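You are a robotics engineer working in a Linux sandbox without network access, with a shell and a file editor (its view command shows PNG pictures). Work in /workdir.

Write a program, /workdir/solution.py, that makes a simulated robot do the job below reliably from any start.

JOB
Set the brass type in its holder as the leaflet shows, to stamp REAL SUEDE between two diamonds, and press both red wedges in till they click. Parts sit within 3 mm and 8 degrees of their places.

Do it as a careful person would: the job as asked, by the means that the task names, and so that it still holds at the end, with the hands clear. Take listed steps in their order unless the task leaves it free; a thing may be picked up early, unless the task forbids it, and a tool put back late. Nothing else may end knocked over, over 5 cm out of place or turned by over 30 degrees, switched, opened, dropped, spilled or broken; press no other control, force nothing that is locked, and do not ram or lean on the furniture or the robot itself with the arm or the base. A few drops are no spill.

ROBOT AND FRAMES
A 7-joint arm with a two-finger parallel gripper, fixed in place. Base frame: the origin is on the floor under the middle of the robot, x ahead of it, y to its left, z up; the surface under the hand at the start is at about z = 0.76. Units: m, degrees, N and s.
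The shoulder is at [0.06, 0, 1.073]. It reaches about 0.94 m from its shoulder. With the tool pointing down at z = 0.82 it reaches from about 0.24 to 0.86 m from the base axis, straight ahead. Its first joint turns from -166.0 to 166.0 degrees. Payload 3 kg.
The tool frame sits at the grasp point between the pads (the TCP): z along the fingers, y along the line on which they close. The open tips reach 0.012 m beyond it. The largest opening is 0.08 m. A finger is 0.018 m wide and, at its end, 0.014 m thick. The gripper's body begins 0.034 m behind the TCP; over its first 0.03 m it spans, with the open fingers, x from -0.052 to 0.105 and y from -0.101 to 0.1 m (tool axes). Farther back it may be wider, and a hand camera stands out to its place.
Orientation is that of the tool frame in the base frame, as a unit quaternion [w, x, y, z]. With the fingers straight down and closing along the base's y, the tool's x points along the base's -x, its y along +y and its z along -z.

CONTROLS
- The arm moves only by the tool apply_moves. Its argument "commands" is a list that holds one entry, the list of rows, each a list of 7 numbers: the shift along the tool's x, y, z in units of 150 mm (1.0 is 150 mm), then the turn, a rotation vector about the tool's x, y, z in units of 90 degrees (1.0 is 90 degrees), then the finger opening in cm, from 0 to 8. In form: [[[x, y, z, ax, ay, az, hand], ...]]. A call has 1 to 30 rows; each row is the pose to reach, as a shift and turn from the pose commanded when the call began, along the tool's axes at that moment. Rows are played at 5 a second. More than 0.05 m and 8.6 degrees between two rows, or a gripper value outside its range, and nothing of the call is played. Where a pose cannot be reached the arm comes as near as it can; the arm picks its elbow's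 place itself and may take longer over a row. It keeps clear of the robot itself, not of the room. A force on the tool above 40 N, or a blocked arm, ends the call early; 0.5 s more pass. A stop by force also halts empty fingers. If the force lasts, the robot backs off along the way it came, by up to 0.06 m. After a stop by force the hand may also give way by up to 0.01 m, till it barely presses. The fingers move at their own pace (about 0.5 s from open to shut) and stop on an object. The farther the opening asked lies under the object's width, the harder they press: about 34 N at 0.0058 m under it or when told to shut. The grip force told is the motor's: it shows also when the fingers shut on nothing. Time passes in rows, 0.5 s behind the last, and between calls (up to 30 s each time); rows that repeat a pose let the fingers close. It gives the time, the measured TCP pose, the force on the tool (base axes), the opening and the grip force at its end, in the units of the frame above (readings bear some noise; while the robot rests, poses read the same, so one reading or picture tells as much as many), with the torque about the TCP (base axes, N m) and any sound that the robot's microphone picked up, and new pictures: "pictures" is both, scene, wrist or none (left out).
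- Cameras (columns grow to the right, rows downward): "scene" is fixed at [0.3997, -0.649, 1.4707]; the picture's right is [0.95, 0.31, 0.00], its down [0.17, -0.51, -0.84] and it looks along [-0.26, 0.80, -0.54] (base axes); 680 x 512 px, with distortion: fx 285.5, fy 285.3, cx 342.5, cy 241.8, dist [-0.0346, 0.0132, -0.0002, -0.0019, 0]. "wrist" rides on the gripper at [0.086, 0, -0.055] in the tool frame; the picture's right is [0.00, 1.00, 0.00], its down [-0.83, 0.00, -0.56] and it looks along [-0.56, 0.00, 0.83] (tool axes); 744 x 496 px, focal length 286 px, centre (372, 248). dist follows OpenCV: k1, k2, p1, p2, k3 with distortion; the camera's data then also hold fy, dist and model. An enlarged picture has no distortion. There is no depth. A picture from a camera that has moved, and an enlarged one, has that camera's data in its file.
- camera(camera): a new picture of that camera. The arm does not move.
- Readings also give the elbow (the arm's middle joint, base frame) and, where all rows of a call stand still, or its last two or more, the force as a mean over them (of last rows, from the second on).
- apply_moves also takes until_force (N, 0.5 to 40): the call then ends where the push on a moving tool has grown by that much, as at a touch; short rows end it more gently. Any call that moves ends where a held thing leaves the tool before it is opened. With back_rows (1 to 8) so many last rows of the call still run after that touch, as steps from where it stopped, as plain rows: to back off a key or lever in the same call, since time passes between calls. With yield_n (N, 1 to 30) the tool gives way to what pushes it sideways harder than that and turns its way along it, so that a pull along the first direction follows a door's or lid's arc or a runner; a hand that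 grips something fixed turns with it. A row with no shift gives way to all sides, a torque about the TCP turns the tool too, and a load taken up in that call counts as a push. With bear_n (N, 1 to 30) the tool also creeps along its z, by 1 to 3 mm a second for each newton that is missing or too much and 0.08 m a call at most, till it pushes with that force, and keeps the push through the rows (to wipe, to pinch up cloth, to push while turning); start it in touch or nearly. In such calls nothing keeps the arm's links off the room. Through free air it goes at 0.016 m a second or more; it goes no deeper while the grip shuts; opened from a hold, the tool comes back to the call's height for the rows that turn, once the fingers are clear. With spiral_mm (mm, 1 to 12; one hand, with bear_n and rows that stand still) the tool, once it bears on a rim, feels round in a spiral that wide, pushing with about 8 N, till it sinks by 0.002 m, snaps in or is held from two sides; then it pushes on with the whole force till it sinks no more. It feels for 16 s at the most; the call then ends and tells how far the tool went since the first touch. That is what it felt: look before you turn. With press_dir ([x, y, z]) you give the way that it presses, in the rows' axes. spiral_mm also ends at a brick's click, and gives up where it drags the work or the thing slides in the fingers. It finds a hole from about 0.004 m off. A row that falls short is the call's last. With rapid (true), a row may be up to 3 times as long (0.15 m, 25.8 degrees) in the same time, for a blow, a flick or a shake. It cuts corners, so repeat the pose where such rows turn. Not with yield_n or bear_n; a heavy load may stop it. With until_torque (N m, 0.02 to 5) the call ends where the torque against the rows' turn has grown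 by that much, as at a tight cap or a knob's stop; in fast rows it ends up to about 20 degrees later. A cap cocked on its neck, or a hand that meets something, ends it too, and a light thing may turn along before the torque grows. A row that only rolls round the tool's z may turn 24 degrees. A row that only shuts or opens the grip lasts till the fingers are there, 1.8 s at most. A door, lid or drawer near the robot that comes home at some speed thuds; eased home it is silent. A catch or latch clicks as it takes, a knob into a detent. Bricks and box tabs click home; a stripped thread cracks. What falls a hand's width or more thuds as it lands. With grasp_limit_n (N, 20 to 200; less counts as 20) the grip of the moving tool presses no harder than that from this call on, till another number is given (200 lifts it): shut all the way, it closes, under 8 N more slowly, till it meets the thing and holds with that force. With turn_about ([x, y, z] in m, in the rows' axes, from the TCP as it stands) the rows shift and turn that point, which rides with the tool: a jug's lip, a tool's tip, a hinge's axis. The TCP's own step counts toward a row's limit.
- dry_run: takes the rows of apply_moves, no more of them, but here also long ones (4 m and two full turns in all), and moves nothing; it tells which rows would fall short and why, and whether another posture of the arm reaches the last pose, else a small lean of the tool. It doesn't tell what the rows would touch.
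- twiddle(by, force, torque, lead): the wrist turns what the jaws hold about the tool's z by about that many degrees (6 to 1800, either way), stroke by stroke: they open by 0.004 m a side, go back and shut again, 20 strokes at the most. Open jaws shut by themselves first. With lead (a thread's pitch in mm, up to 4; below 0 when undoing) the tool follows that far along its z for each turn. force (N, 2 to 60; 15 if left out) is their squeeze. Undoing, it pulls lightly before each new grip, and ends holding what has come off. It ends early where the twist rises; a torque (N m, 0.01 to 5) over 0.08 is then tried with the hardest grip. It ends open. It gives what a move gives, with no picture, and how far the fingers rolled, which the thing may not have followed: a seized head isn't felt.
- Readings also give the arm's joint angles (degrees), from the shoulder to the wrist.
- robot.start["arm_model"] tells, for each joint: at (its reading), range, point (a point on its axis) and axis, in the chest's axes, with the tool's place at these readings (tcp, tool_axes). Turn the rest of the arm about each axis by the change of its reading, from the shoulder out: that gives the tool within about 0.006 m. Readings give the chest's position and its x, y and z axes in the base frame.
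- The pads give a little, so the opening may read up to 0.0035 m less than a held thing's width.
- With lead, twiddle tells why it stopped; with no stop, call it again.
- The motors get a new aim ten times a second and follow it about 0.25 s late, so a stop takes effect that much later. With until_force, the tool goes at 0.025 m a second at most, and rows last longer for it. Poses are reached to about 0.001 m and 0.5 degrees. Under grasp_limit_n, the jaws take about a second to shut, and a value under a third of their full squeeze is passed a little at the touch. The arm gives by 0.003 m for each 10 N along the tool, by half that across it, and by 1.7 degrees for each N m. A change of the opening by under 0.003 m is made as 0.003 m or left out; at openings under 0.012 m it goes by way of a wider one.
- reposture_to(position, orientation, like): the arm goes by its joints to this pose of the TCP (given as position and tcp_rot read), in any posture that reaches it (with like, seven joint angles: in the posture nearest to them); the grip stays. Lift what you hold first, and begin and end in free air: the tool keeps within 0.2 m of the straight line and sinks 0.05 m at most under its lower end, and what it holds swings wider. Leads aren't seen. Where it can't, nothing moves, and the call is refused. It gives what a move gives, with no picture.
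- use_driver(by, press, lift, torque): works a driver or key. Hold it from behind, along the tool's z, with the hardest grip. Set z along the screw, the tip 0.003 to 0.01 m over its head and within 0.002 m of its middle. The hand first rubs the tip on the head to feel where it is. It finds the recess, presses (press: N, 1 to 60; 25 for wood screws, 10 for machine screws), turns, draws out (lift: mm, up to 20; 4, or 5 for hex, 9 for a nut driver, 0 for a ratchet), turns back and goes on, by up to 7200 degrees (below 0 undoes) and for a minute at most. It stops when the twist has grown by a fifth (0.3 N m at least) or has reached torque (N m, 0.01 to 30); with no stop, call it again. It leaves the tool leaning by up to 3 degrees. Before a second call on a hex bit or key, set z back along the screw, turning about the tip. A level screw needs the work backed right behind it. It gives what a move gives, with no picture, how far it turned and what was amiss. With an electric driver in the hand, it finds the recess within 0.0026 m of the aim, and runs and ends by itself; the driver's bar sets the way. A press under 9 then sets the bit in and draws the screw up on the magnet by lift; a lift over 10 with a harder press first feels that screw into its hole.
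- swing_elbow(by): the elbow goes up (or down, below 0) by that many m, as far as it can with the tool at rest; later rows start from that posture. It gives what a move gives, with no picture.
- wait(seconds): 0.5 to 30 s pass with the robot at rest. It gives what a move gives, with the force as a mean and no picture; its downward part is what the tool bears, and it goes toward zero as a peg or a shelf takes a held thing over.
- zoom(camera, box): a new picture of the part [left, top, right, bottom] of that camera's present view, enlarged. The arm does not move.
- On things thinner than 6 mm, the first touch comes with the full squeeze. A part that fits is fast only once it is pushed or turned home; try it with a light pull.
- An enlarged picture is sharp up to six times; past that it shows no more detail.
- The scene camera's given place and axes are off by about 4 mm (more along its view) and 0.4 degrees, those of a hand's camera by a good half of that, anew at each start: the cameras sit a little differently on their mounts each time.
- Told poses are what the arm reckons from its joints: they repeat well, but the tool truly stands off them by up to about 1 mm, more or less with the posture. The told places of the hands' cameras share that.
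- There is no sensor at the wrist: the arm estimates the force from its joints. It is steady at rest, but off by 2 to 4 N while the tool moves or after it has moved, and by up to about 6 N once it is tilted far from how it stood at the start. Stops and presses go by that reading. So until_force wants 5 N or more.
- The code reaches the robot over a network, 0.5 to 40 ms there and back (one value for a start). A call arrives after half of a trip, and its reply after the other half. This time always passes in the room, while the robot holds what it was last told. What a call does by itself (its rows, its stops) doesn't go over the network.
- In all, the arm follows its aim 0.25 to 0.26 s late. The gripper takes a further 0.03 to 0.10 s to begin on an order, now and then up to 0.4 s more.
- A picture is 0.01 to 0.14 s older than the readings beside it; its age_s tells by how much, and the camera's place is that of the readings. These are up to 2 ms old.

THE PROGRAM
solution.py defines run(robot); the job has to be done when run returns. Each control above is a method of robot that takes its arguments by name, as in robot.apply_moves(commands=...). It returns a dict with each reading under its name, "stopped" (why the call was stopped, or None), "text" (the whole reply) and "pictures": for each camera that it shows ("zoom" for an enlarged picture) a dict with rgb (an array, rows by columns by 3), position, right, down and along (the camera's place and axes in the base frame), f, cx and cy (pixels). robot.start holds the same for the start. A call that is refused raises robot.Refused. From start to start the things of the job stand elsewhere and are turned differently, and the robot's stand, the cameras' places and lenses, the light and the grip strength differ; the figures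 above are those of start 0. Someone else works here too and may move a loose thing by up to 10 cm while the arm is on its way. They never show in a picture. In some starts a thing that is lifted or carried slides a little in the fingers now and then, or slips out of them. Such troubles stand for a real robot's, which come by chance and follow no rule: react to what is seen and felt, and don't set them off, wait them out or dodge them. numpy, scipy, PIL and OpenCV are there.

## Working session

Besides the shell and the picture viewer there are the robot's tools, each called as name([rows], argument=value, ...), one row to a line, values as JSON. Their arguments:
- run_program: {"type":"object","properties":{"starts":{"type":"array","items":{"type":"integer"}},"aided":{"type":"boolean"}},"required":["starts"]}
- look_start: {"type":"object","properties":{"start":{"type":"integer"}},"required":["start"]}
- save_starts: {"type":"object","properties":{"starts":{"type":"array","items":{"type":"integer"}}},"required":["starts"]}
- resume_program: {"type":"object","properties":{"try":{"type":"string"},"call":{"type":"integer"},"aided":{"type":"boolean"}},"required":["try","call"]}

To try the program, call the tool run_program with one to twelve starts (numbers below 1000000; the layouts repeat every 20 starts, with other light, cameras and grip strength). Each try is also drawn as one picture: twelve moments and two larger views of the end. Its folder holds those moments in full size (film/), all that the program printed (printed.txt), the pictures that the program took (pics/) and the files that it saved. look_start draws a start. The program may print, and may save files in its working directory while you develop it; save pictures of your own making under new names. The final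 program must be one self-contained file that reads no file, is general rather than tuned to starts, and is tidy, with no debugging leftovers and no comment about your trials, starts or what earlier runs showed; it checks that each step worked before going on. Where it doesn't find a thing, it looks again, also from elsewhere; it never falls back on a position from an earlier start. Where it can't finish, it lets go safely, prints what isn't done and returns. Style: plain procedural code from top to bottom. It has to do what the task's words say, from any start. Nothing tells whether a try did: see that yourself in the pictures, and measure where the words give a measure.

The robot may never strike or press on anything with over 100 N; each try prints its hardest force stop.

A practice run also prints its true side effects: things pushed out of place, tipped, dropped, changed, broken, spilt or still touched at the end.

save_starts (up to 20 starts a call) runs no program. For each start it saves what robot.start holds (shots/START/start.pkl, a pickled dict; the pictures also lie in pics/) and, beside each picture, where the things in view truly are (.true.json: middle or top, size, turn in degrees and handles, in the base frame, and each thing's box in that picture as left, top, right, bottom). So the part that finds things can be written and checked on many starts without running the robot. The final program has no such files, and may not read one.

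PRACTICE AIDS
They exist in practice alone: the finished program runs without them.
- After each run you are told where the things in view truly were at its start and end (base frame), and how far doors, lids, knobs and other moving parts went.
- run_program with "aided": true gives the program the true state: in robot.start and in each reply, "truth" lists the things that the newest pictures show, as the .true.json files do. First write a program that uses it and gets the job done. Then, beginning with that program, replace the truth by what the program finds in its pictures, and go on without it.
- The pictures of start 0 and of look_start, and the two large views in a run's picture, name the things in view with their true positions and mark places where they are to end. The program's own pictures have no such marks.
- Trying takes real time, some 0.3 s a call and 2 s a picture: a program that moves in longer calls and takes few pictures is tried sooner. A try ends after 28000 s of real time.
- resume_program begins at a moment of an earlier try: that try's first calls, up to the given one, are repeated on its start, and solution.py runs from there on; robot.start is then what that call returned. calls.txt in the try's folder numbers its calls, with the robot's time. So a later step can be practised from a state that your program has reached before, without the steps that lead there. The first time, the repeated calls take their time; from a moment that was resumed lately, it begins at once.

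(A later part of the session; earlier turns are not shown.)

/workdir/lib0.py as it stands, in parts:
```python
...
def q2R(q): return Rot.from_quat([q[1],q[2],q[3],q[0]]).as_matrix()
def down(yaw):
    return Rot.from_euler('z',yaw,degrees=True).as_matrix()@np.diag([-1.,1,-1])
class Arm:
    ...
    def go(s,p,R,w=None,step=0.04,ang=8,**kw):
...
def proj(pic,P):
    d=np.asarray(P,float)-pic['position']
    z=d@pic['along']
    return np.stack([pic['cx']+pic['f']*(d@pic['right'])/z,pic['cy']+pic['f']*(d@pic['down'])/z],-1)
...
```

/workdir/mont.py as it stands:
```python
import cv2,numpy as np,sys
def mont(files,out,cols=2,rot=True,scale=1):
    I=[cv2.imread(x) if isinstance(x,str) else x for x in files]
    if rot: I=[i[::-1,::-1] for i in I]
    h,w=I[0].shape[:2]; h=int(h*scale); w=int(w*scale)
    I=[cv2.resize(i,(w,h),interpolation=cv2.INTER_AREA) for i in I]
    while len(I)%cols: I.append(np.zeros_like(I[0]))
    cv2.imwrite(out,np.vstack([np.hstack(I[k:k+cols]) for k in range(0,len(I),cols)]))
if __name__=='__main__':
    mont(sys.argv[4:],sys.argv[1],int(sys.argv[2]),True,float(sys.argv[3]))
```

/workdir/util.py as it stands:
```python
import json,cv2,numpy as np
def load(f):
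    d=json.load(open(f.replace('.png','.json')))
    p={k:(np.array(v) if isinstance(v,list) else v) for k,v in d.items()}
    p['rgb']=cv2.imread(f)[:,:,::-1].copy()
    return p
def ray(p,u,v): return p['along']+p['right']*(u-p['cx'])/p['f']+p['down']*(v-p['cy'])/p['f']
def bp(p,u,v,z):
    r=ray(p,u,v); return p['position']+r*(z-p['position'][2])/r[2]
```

run_program(starts=[5], aided=true)

```text
start 5: the program ran to its end; ended at 15 s after 14 calls; force stops 0; side effects: none; picture: runs/006_start5/film.png
truly, at the start (base frame, m): diamond type middle [0.314, 0.567, 0.781], turned -45.0 degrees; letter r type middle [0.508, 0.184, 0.781], turned 53.0 degrees; letter e type middle [0.221, 0.473, 0.781], turned -45.0 degrees; letter a type middle [0.17, 0.614, 0.766], turned -47.0 degrees; letter l type middle [0.345, 0.536, 0.781], turned -45.0 degrees; blank spacer middle [0.667, 0.256, 0.778], turned -11.0 degrees; letter s type middle [0.548, 0.24, 0.781], turned -45.0 degrees; letter u type middle [0.268, 0.52, 0.781], turned -45.0 degrees; letter e type middle [0.237, 0.55, 0.781], turned -45.0 degrees; letter d type middle [0.484, 0.227, 0.781], turned 146.0 degrees; letter e type middle [0.587, 0.269, 0.781], turned 143.0 degrees; diamond type middle [0.564, 0.317, 0.781], turned -45.0 degrees; red locking wedge middle [0.298, 0.489, 0.779], turned -45.0 degrees; red locking wedge middle [0.609, 0.179, 0.779], turned -45.0 degrees; letter p type middle [0.517, 0.27, 0.781], turned -45.0 degrees; type holder middle [0.404, 0.376, 0.781], turned -45.0 degrees
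truly, at the end (base frame, m): diamond type middle [0.314, 0.567, 0.781], turned -45.0 degrees; letter r type middle [0.508, 0.184, 0.781], turned 53.0 degrees; letter e type middle [0.221, 0.473, 0.781], turned -45.0 degrees; letter a type middle [0.17, 0.614, 0.766], turned -47.0 degrees; letter l type middle [0.345, 0.536, 0.781], turned -45.0 degrees; blank spacer middle [0.667, 0.256, 0.778], turned -11.0 degrees; letter s type middle [0.548, 0.24, 0.781], turned -45.0 degrees; letter u type middle [0.268, 0.52, 0.781], turned -45.0 degrees; letter e type middle [0.237, 0.55, 0.781], turned -45.0 degrees; letter d type middle [0.484, 0.227, 0.781], turned 146.0 degrees; letter e type middle [0.587, 0.269, 0.781], turned 143.0 degrees; diamond type middle [0.564, 0.317, 0.781], turned -45.0 degrees; red locking wedge middle [0.298, 0.489, 0.779], turned -45.0 degrees; red locking wedge middle [0.609, 0.179, 0.779], turned -45.0 degrees; letter p type middle [0.517, 0.27, 0.781], turned -45.0 degrees; type holder middle [0.404, 0.376, 0.781], turned -45.0 degrees
[ 0.2206 -0.499   1.3115] [ 0.4783  0.8363 -0.2681]
344.1215880319435 109.76241635312124
344.1215880319435 109.76241635312124
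0.0242 0.0
0.0164 0.0
0.0 28.2
```

```bash
cd /workdir; python3 - <<'E'
import pickle,cv2,numpy as np,glob
from lib0 import *
out=[]
for nm,step,rng in(('hand',0.02,(0.14,0.2)),('tip',0.01,(0.05,0.06))):
  for yaw,ax in((60,1),(-30,0)):
    p,q,pic=pickle.load(open(f'runs/006_start5/{nm}{yaw}.pkl','rb')); R=q2R(q); im=pic['rgb'][:,:,::-1].copy()
    for a in np.arange(-rng[0],rng[0]+1e-6,step):
      for z in np.arange(-rng[1],0.021,step):
        v=np.zeros(3); v[ax]=a; v[2]=z
        u=proj(pic,np.array(p)+R@v)
        cv2.circle(im,tuple(np.round(u).astype(int)),2 if abs(a)<1e-6 or abs(z)<1e-6 else 1,(0,0,255),-1)
    out.append(cv2.resize(im,(680,512)))
cv2.imwrite('/tmp/a.png',np.vstack([np.hstack(out[:2]),np.hstack(out[2:])]))
from mont import mont
mont(sorted(glob.glob('runs/006_start5/pics/*zoom.png'))[-3:],'/tmp/b.png',3,True,0.7)
E
```

```text
(no output)
```

View /tmp/a.png

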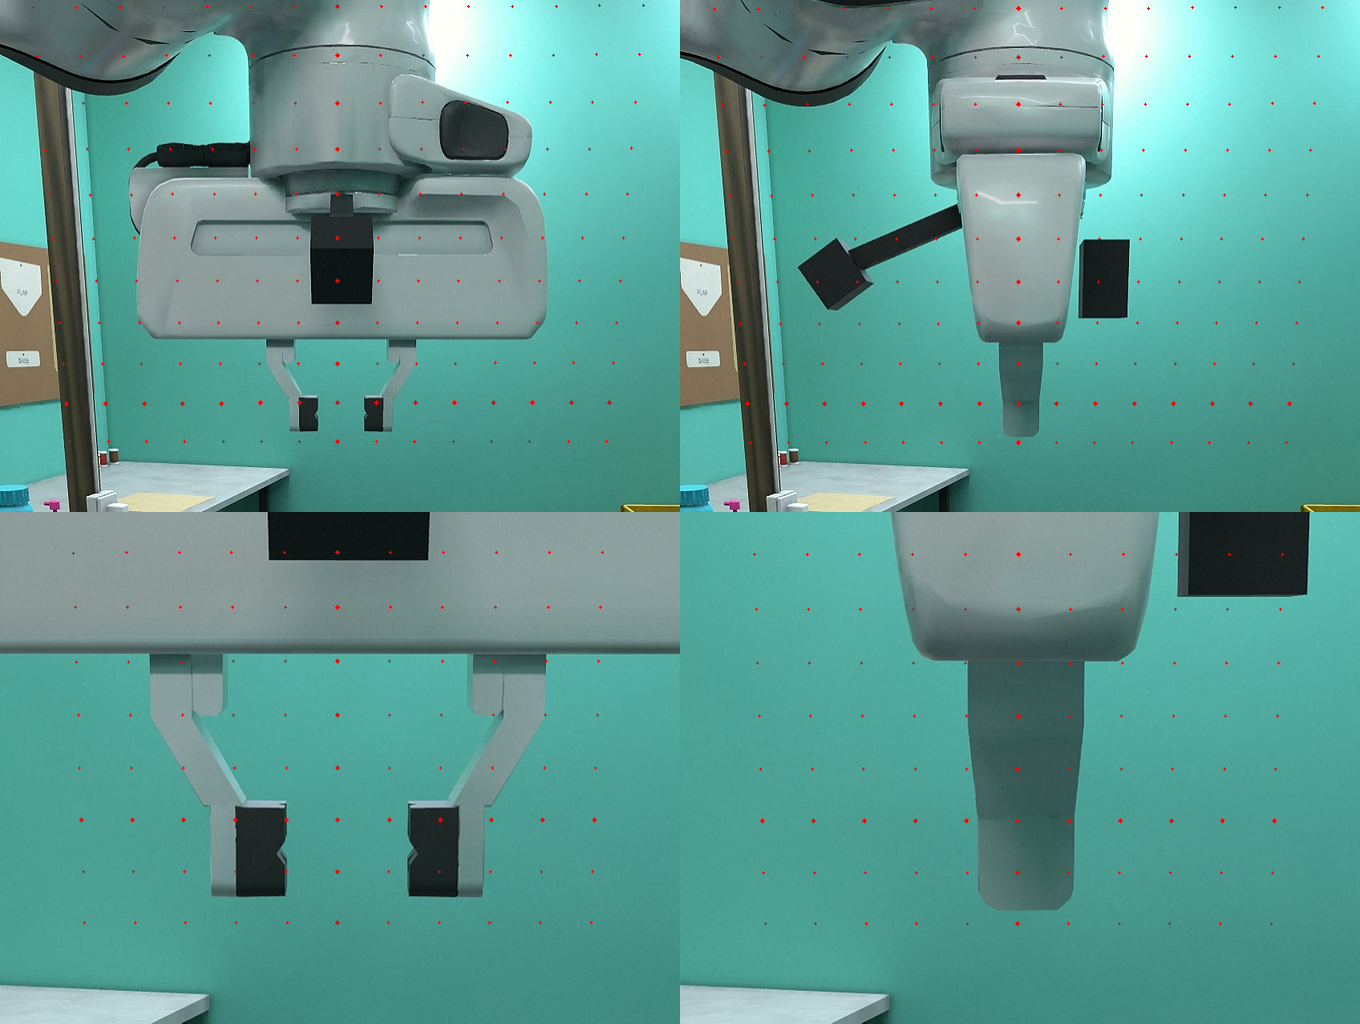

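View /tmp/b.png

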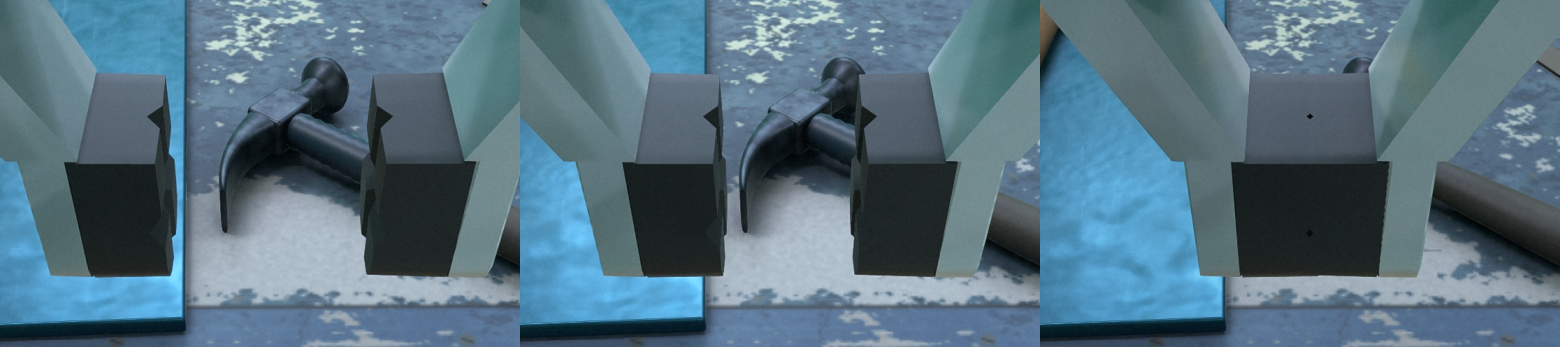

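```bash
cd /workdir; cat > e1.py <<'E'
def run(robot):
    a=Arm(robot); D={}
    def keep(n,o,c):
        p=dict(o['pictures'][c]); p['truth']=o.get('truth'); p['tool']=(a.last['position'],a.last['tcp_rot'],a.last['width'],a.last['joint angles']); D[n]=p
        p['rgb']=cv2.imencode('.png',p['rgb'])[1]
        return p
    def Z(n,box): return keep(n,robot.zoom(camera='wrist',box=box),'zoom')
    T=robot.start['truth']
    if isinstance(T,dict): T=T['things']
    R2=np.array([[1,-1],[1,1]])/2**.5
    nom={'letter s type':(198,6),'letter u type':(-198,6),'letter r type':(198,-59),'letter d type':(155,-60),'letter a type':(-284,6),'letter l type':(-155,72)}
    cs=[np.array(t['centre'][:2])-R2.T@np.array(nom[t['name']])/1000 for t in T if t['name'] in nom and t['yaw']==-45]
    c=np.r_[np.median(cs,0),0.769]
    ex=np.array([1,-1,0])/2**.5; ey=np.array([1,1,0])/2**.5; ez=np.array([0,0,1.])
    p=a.p.copy(); p[2]=1.2
    a.go(p,down(0))
    az=np.degrees(np.arctan2(p[1],p[0]-.06))
    p[:2]=[0.06+0.36*np.cos(np.radians(az)),0.36*np.sin(np.radians(az))]
    keep('look',a.go(p,down(az),pictures='wrist'),'wrist')
    for i,x in enumerate((-0.23,0,0.23)):
        keep(f'wide{i}',a.go(c+x*ex+ey*(-0.09+0.086)+ez*0.33,down(45),pictures='wrist'),'wrist')
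        Z(f'surv{i}',[186,0,558,248])
    Z('leaf',[0,0,300,200])
    a.go(c+0.041*ey+ez*0.33,down(45))
    for i,(yaw,h,off) in enumerate(((45,0.12,0.0),(-35,0.09,0.0),(135,0.09,0.0),(225,0.12,0.0))):
        d=np.array([np.cos(np.radians(yaw)),np.sin(np.radians(yaw)),0])
        if i==3:
            az=np.degrees(np.arctan2(c[1],c[0]-.06)); yaw=min(225,az+190); 
        a.go(c+0.041*ey+ez*h+0.02*d,down(yaw)); a.last=robot.wait(seconds=0.5)
        Z(f'cal{i}',[186,72,558,320] if i in(0,3) else [147,20,597,320])
    a.go(c+0.041*ey+ez*0.12,down(135))
    a.go(c-0.06*ex-0.06*ey+ez*0.04,down(135),w=8); a.last=robot.wait(seconds=0.5)
    Z('fing8',[186,248,558,496])
    a.go(c-0.06*ex-0.06*ey+ez*0.04,down(135),w=2.4); a.last=robot.wait(seconds=0.5)
    Z('fing2',[279,300,465,424])
    pickle.dump(D,open('data.pkl','wb'))
E
cat lib0.py e1.py > solution.py
```

```text
(no output)
```

run_program(starts=[20,21], aided=true)

```text
start 20: the program ran to its end; ended at 34 s after 29 calls; force stops 0; side effects: none; picture: runs/007_start20/film.png
truly, at the start (base frame, m): diamond type middle [0.334, 0.529, 0.781], turned -103.0 degrees; letter r type middle [0.537, 0.158, 0.781], turned -45.0 degrees; letter e type middle [0.257, 0.438, 0.781], turned -45.0 degrees; letter a type middle [0.242, 0.545, 0.781], turned -45.0 degrees; letter l type middle [0.374, 0.489, 0.781], turned 54.0 degrees; blank spacer middle [0.569, 0.135, 0.778], turned -67.0 degrees; letter s type middle [0.583, 0.205, 0.781], turned -45.0 degrees; letter u type middle [0.303, 0.484, 0.781], turned -45.0 degrees; letter e type middle [0.273, 0.515, 0.781], turned -45.0 degrees; letter d type middle [0.506, 0.188, 0.781], turned -45.0 degrees; letter e type middle [0.63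, 0.251, 0.781], turned -45.0 degrees; diamond type middle [0.6, 0.282, 0.781], turned -45.0 degrees; red locking wedge middle [0.334, 0.454, 0.779], turned -45.0 degrees; red locking wedge middle [0.649, 0.165, 0.777], turned 86.0 degrees; letter b type middle [0.287, 0.407, 0.781], turned -45.0 degrees; type holder middle [0.439, 0.34, 0.781], turned -45.0 degrees
truly, at the end (base frame, m): diamond type middle [0.334, 0.529, 0.781], turned -103.0 degrees; letter r type middle [0.537, 0.158, 0.781], turned -45.0 degrees; letter e type middle [0.257, 0.438, 0.781], turned -45.0 degrees; letter a type middle [0.242, 0.545, 0.781], turned -45.0 degrees; letter l type middle [0.374, 0.489, 0.781], turned 54.0 degrees; blank spacer middle [0.569, 0.135, 0.778], turned -67.0 degrees; letter s type middle [0.583, 0.205, 0.781], turned -45.0 degrees; letter u type middle [0.303, 0.484, 0.781], turned -45.0 degrees; letter e type middle [0.273, 0.515, 0.781], turned -45.0 degrees; letter d type middle [0.506, 0.188, 0.781], turned -45.0 degrees; letter e type middle [0.63, 0.251, 0.781], turned -45.0 degrees; diamond type middle [0.6, 0.282, 0.781], turned -45.0 degrees; red locking wedge middle [0.649, 0.165, 0.777], turned 86.0 degrees; type board middle [0.443, 0.345, 0.764], turned -45.0 degrees; letter b type middle [0.287, 0.407, 0.781], turned -45.0 degrees; type holder middle [0.439, 0.34, 0.781], turned -45.0 degrees

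start 21: the program ran to its end; ended at 37 s after 29 calls; force stops 0; side effects: none; picture: runs/007_start21/film.png
truly, at the start (base frame, m): diamond type middle [0.35, 0.672, 0.781], turned -45.0 degrees; letter r type middle [0.537, 0.299, 0.781], turned -45.0 degrees; letter e type middle [0.262, 0.6, 0.781], turned 171.0 degrees; letter a type middle [0.243, 0.687, 0.781], turned -45.0 degrees; letter l type middle [0.361, 0.636, 0.781], turned -112.0 degrees; blank spacer middle [0.57, 0.399, 0.778], turned 36.0 degrees; letter s type middle [0.583, 0.346, 0.781], turned -45.0 degrees; letter u type middle [0.303, 0.626, 0.781], turned -45.0 degrees; letter e type middle [0.27, 0.635, 0.781], turned -133.0 degrees; letter d type middle [0.518, 0.332, 0.781], turned 147.0 degrees; letter e type middle [0.63, 0.392, 0.781], turned -45.0 degrees; diamond type middle [0.6, 0.423, 0.781], turned -45.0 degrees; red locking wedge middle [0.32, 0.591, 0.777], turned 0.0 degrees; red locking wedge middle [0.64, 0.272, 0.777], turned -12.0 degrees; letter p type middle [0.553, 0.376, 0.781], turned -45.0 degrees; letter o type middle [0.598, 0.238, 0.781], turned -45.0 degrees
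truly, at the end (base frame, m): diamond type middle [0.35, 0.672, 0.781], turned -45.0 degrees; letter e type middle [0.262, 0.6, 0.781], turned 171.0 degrees; letter a type middle [0.243, 0.687, 0.781], turned -45.0 degrees; letter l type middle [0.361, 0.636, 0.781], turned -112.0 degrees; letter u type middle [0.303, 0.626, 0.781], turned -45.0 degrees; letter e type middle [0.27, 0.635, 0.781], turned -133.0 degrees; diamond type middle [0.6, 0.423, 0.781], turned -45.0 degrees; red locking wedge middle [0.32, 0.591, 0.777], turned 0.0 degrees; red locking wedge middle [0.64, 0.272, 0.777], turned -12.0 degrees; letter b type middle [0.287, 0.549, 0.781], turned -45.0 degrees; type board middle [0.443, 0.486, 0.764], turned -45.0 degrees; type holder middle [0.439, 0.482, 0.781], turned -45.0 degrees; letter o type middle [0.598, 0.238, 0.781], turned -45.0 degrees
```

```bash
cd /workdir; cat >> util.py <<'E'
import pickle,glob
def data(s):
    f=sorted(glob.glob(f'/workdir/runs/*_start{s}/data.pkl'))[-1]
    D=pickle.load(open(f,'rb'))
    for p in D.values(): p['rgb']=cv2.imdecode(p['rgb'],1)
    return D
E
python3 - <<'E'
from util import *
from mont import mont
D=data(21)
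print(list(D))
mont([p['rgb'][:,:,::-1] for p in D.values()],'/tmp/a.png',4,True,0.6)
for s in (20,21):
  D=data(s)
  print(D['leaf']['truth'].keys() if isinstance(D['leaf']['truth'],dict) else '')
  for k,p in D.items():
    print(k,p['tool'][3],[ (t['centre'],t['size'],t['yaw']) for t in p['truth'] if 'leaflet' in t['name'] or 'board' in t['name']] if k in('leaf','surv1') else '')
E
```

```text
['look', 'wide0', 'surv0', 'wide1', 'surv1', 'wide2', 'surv2', 'leaf', 'cal0', 'cal1', 'cal2', 'cal3', 'fing8', 'fing2']

look [71.9, -36.4, -4.8, 134.0, -2.9, 82.2, 2.7] 
wide0 [69.6, -1.7, -2.6, 116.4, -0.4, 65.5, 22.2] 
surv0 [69.6, -1.7, -2.6, 116.4, -0.4, 65.5, 22.2] 
wide1 [56.7, -8.8, -14.3, 124.1, -2.3, 64.3, -1.6] 
surv1 [56.7, -8.8, -14.3, 124.1, -2.3, 64.3, -1.6] [([0.443, 0.345, 0.764], [0.62, 0.21, 0.009], -45.0)]
wide2 [43.8, 2.3, -26.3, 111.7, 1.2, 66.2, -28.1] 
surv2 [43.8, 2.3, -26.3, 111.7, 1.2, 66.2, -28.1] 
leaf [43.8, 2.3, -26.3, 111.7, 1.2, 66.2, -28.1] []
cal0 [51.1, 18.8, -9.0, 123.1, 4.7, 38.4, -6.2] 
cal1 [62.7, 21.9, -22.1, 126.1, 14.6, 34.3, 64.8] 
cal2 [37.7, 19.6, 6.3, 127.6, -4.1, 32.8, -87.9] 
cal3 [19.3, 14.4, 22.4, 131.3, -9.3, 35.6, -176.2] 
fing8 [37.8, 15.7, 9.8, 146.3, -8.5, 18.4, -79.8] 
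fing2 [37.8, 15.7, 9.8, 146.3, -8.5, 18.4, -79.8] 

look [56.9, -37.3, -12.7, 133.8, -7.6, 82.8, 7.6] 
wide0 [71.8, 22.2, -0.4, 83.9, 0.4, 73.9, 26.2] 
surv0 [71.8, 22.2, -0.4, 83.9, 0.4, 73.9, 26.2] 
wide1 [57.8, 9.7, -6.3, 102.1, 1.4, 68.4, 5.9] 
surv1 [57.8, 9.7, -6.3, 102.1, 1.4, 68.4, 5.9] [([0.443, 0.486, 0.764], [0.62, 0.21, 0.009], -45.0)]
wide2 [42.9, 12.9, -13.8, 98.0, 3.6, 69.7, -17.0] 
surv2 [42.9, 12.9, -13.8, 98.0, 3.6, 69.7, -17.0] 
leaf [42.9, 12.9, -13.8, 98.0, 3.6, 69.7, -17.0] []
cal0 [57.5, 34.0, -7.2, 97.8, 5.5, 48.6, 3.0] 
cal1 [67.8, 35.7, -19.9, 102.5, 16.6, 44.7, 74.2] 
cal2 [42.6, 34.6, 11.5, 102.4, -9.4, 44.0, -75.9] 
cal3 [25.2, 31.2, 28.6, 107.6, -20.3, 46.3, -160.5] 
fing8 [45.1, 28.6, 12.7, 123.3, -12.0, 29.2, -68.3] 
fing2 [45.1, 28.6, 12.7, 123.4, -12.0, 29.2, -68.3] 
```

View /tmp/a.png

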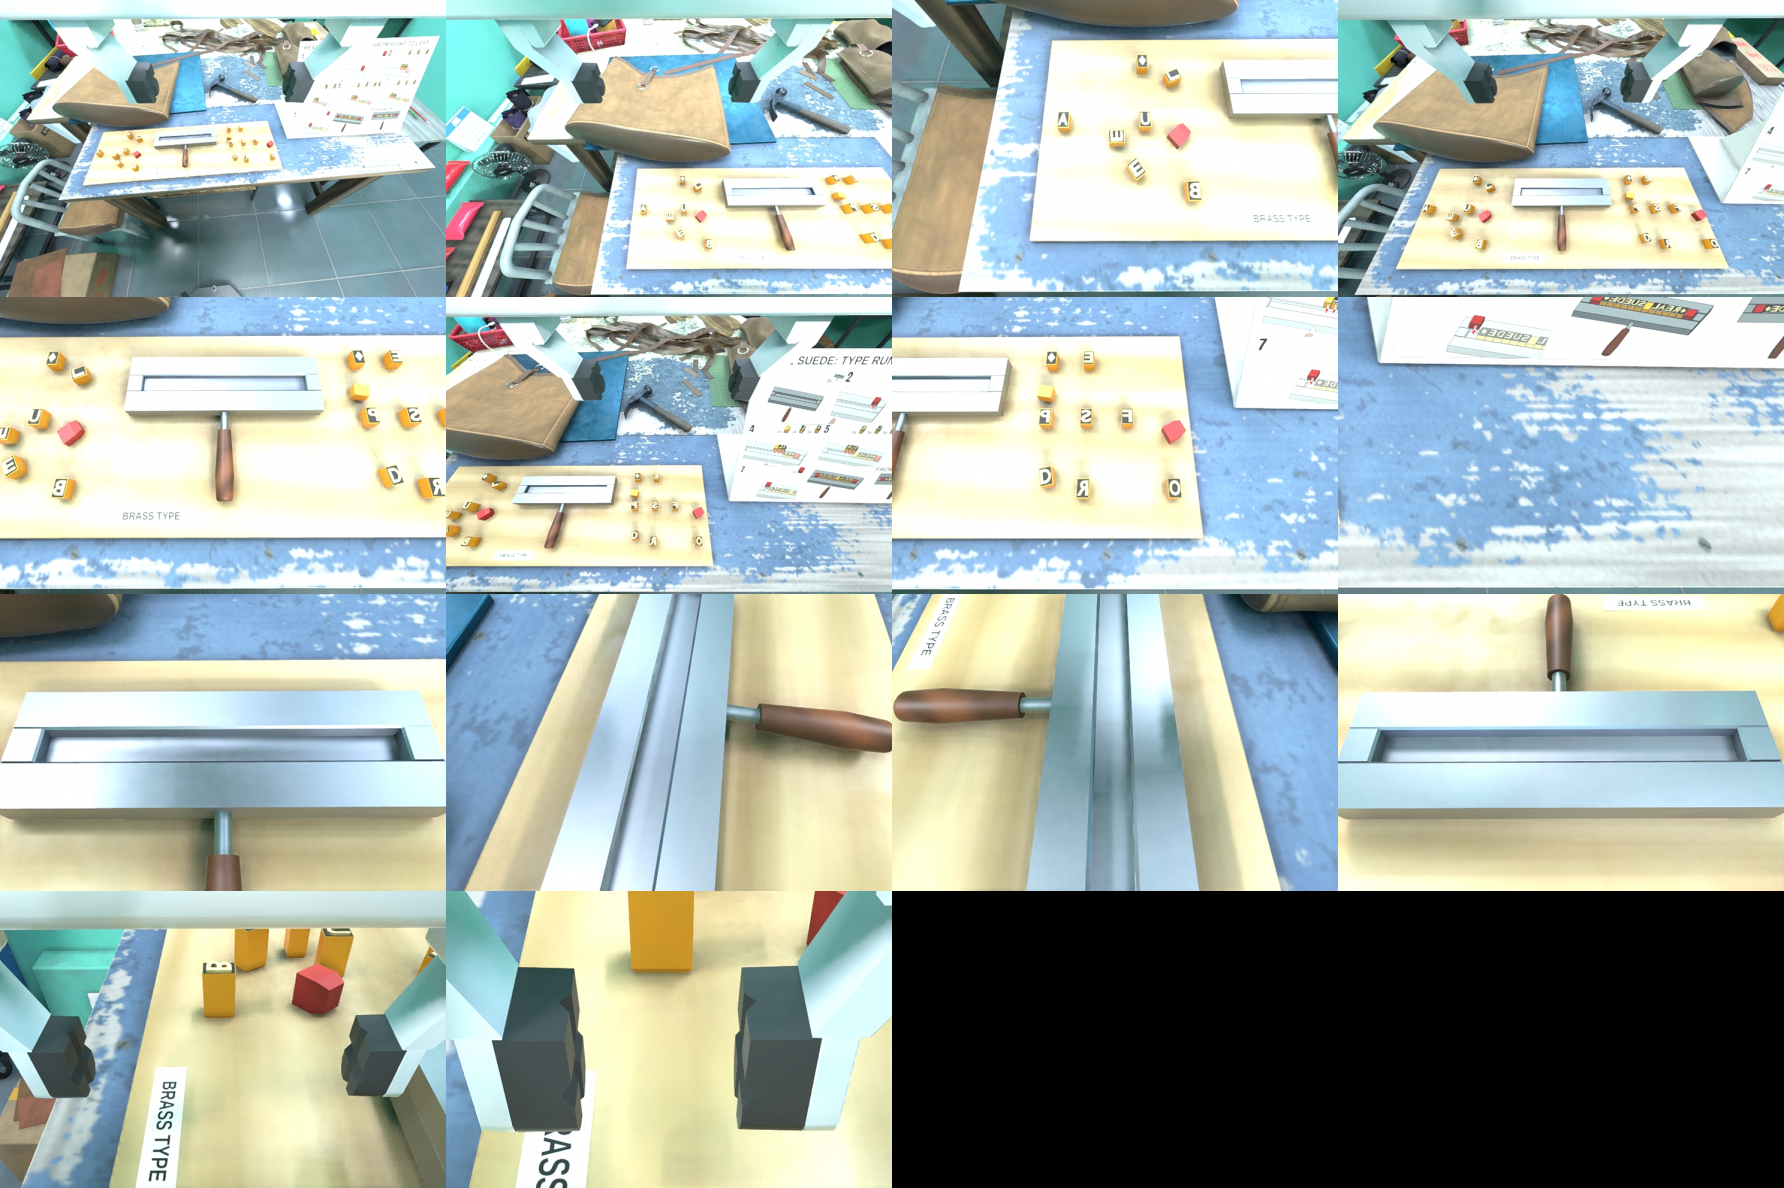

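```bash
cd /workdir; python3 - <<'E'
s=open('e1.py').read()
s=s.replace("    Z('leaf',[0,0,300,200])\n","""        if i!=1: keep(f'wideb{i}',a.go(c+(x+0.07)*ex+ey*(-0.09+0.086)+ez*0.33,down(45),pictures='wrist'),'wrist')
    Z('leaf',[0,100,330,496])
""")
s=s.replace("((45,0.12,0.0),(-35,0.09,0.0),(135,0.09,0.0),(225,0.12,0.0))","((45,0.12,0.02),(-35,0.12,-0.02),(135,0.12,-0.02),(225,0.12,0.02))").replace("+0.02*d","+off*d").replace("[147,20,597,320]","[117,20,627,360]")
s=s.replace("c-0.06*ex-0.06*ey+ez*0.04","c-0.06*ex-0.04*ey+ez*0.05")
open('e1.py','w').write(s)
E
cat lib0.py e1.py > solution.py
```

```text
(no output)
```

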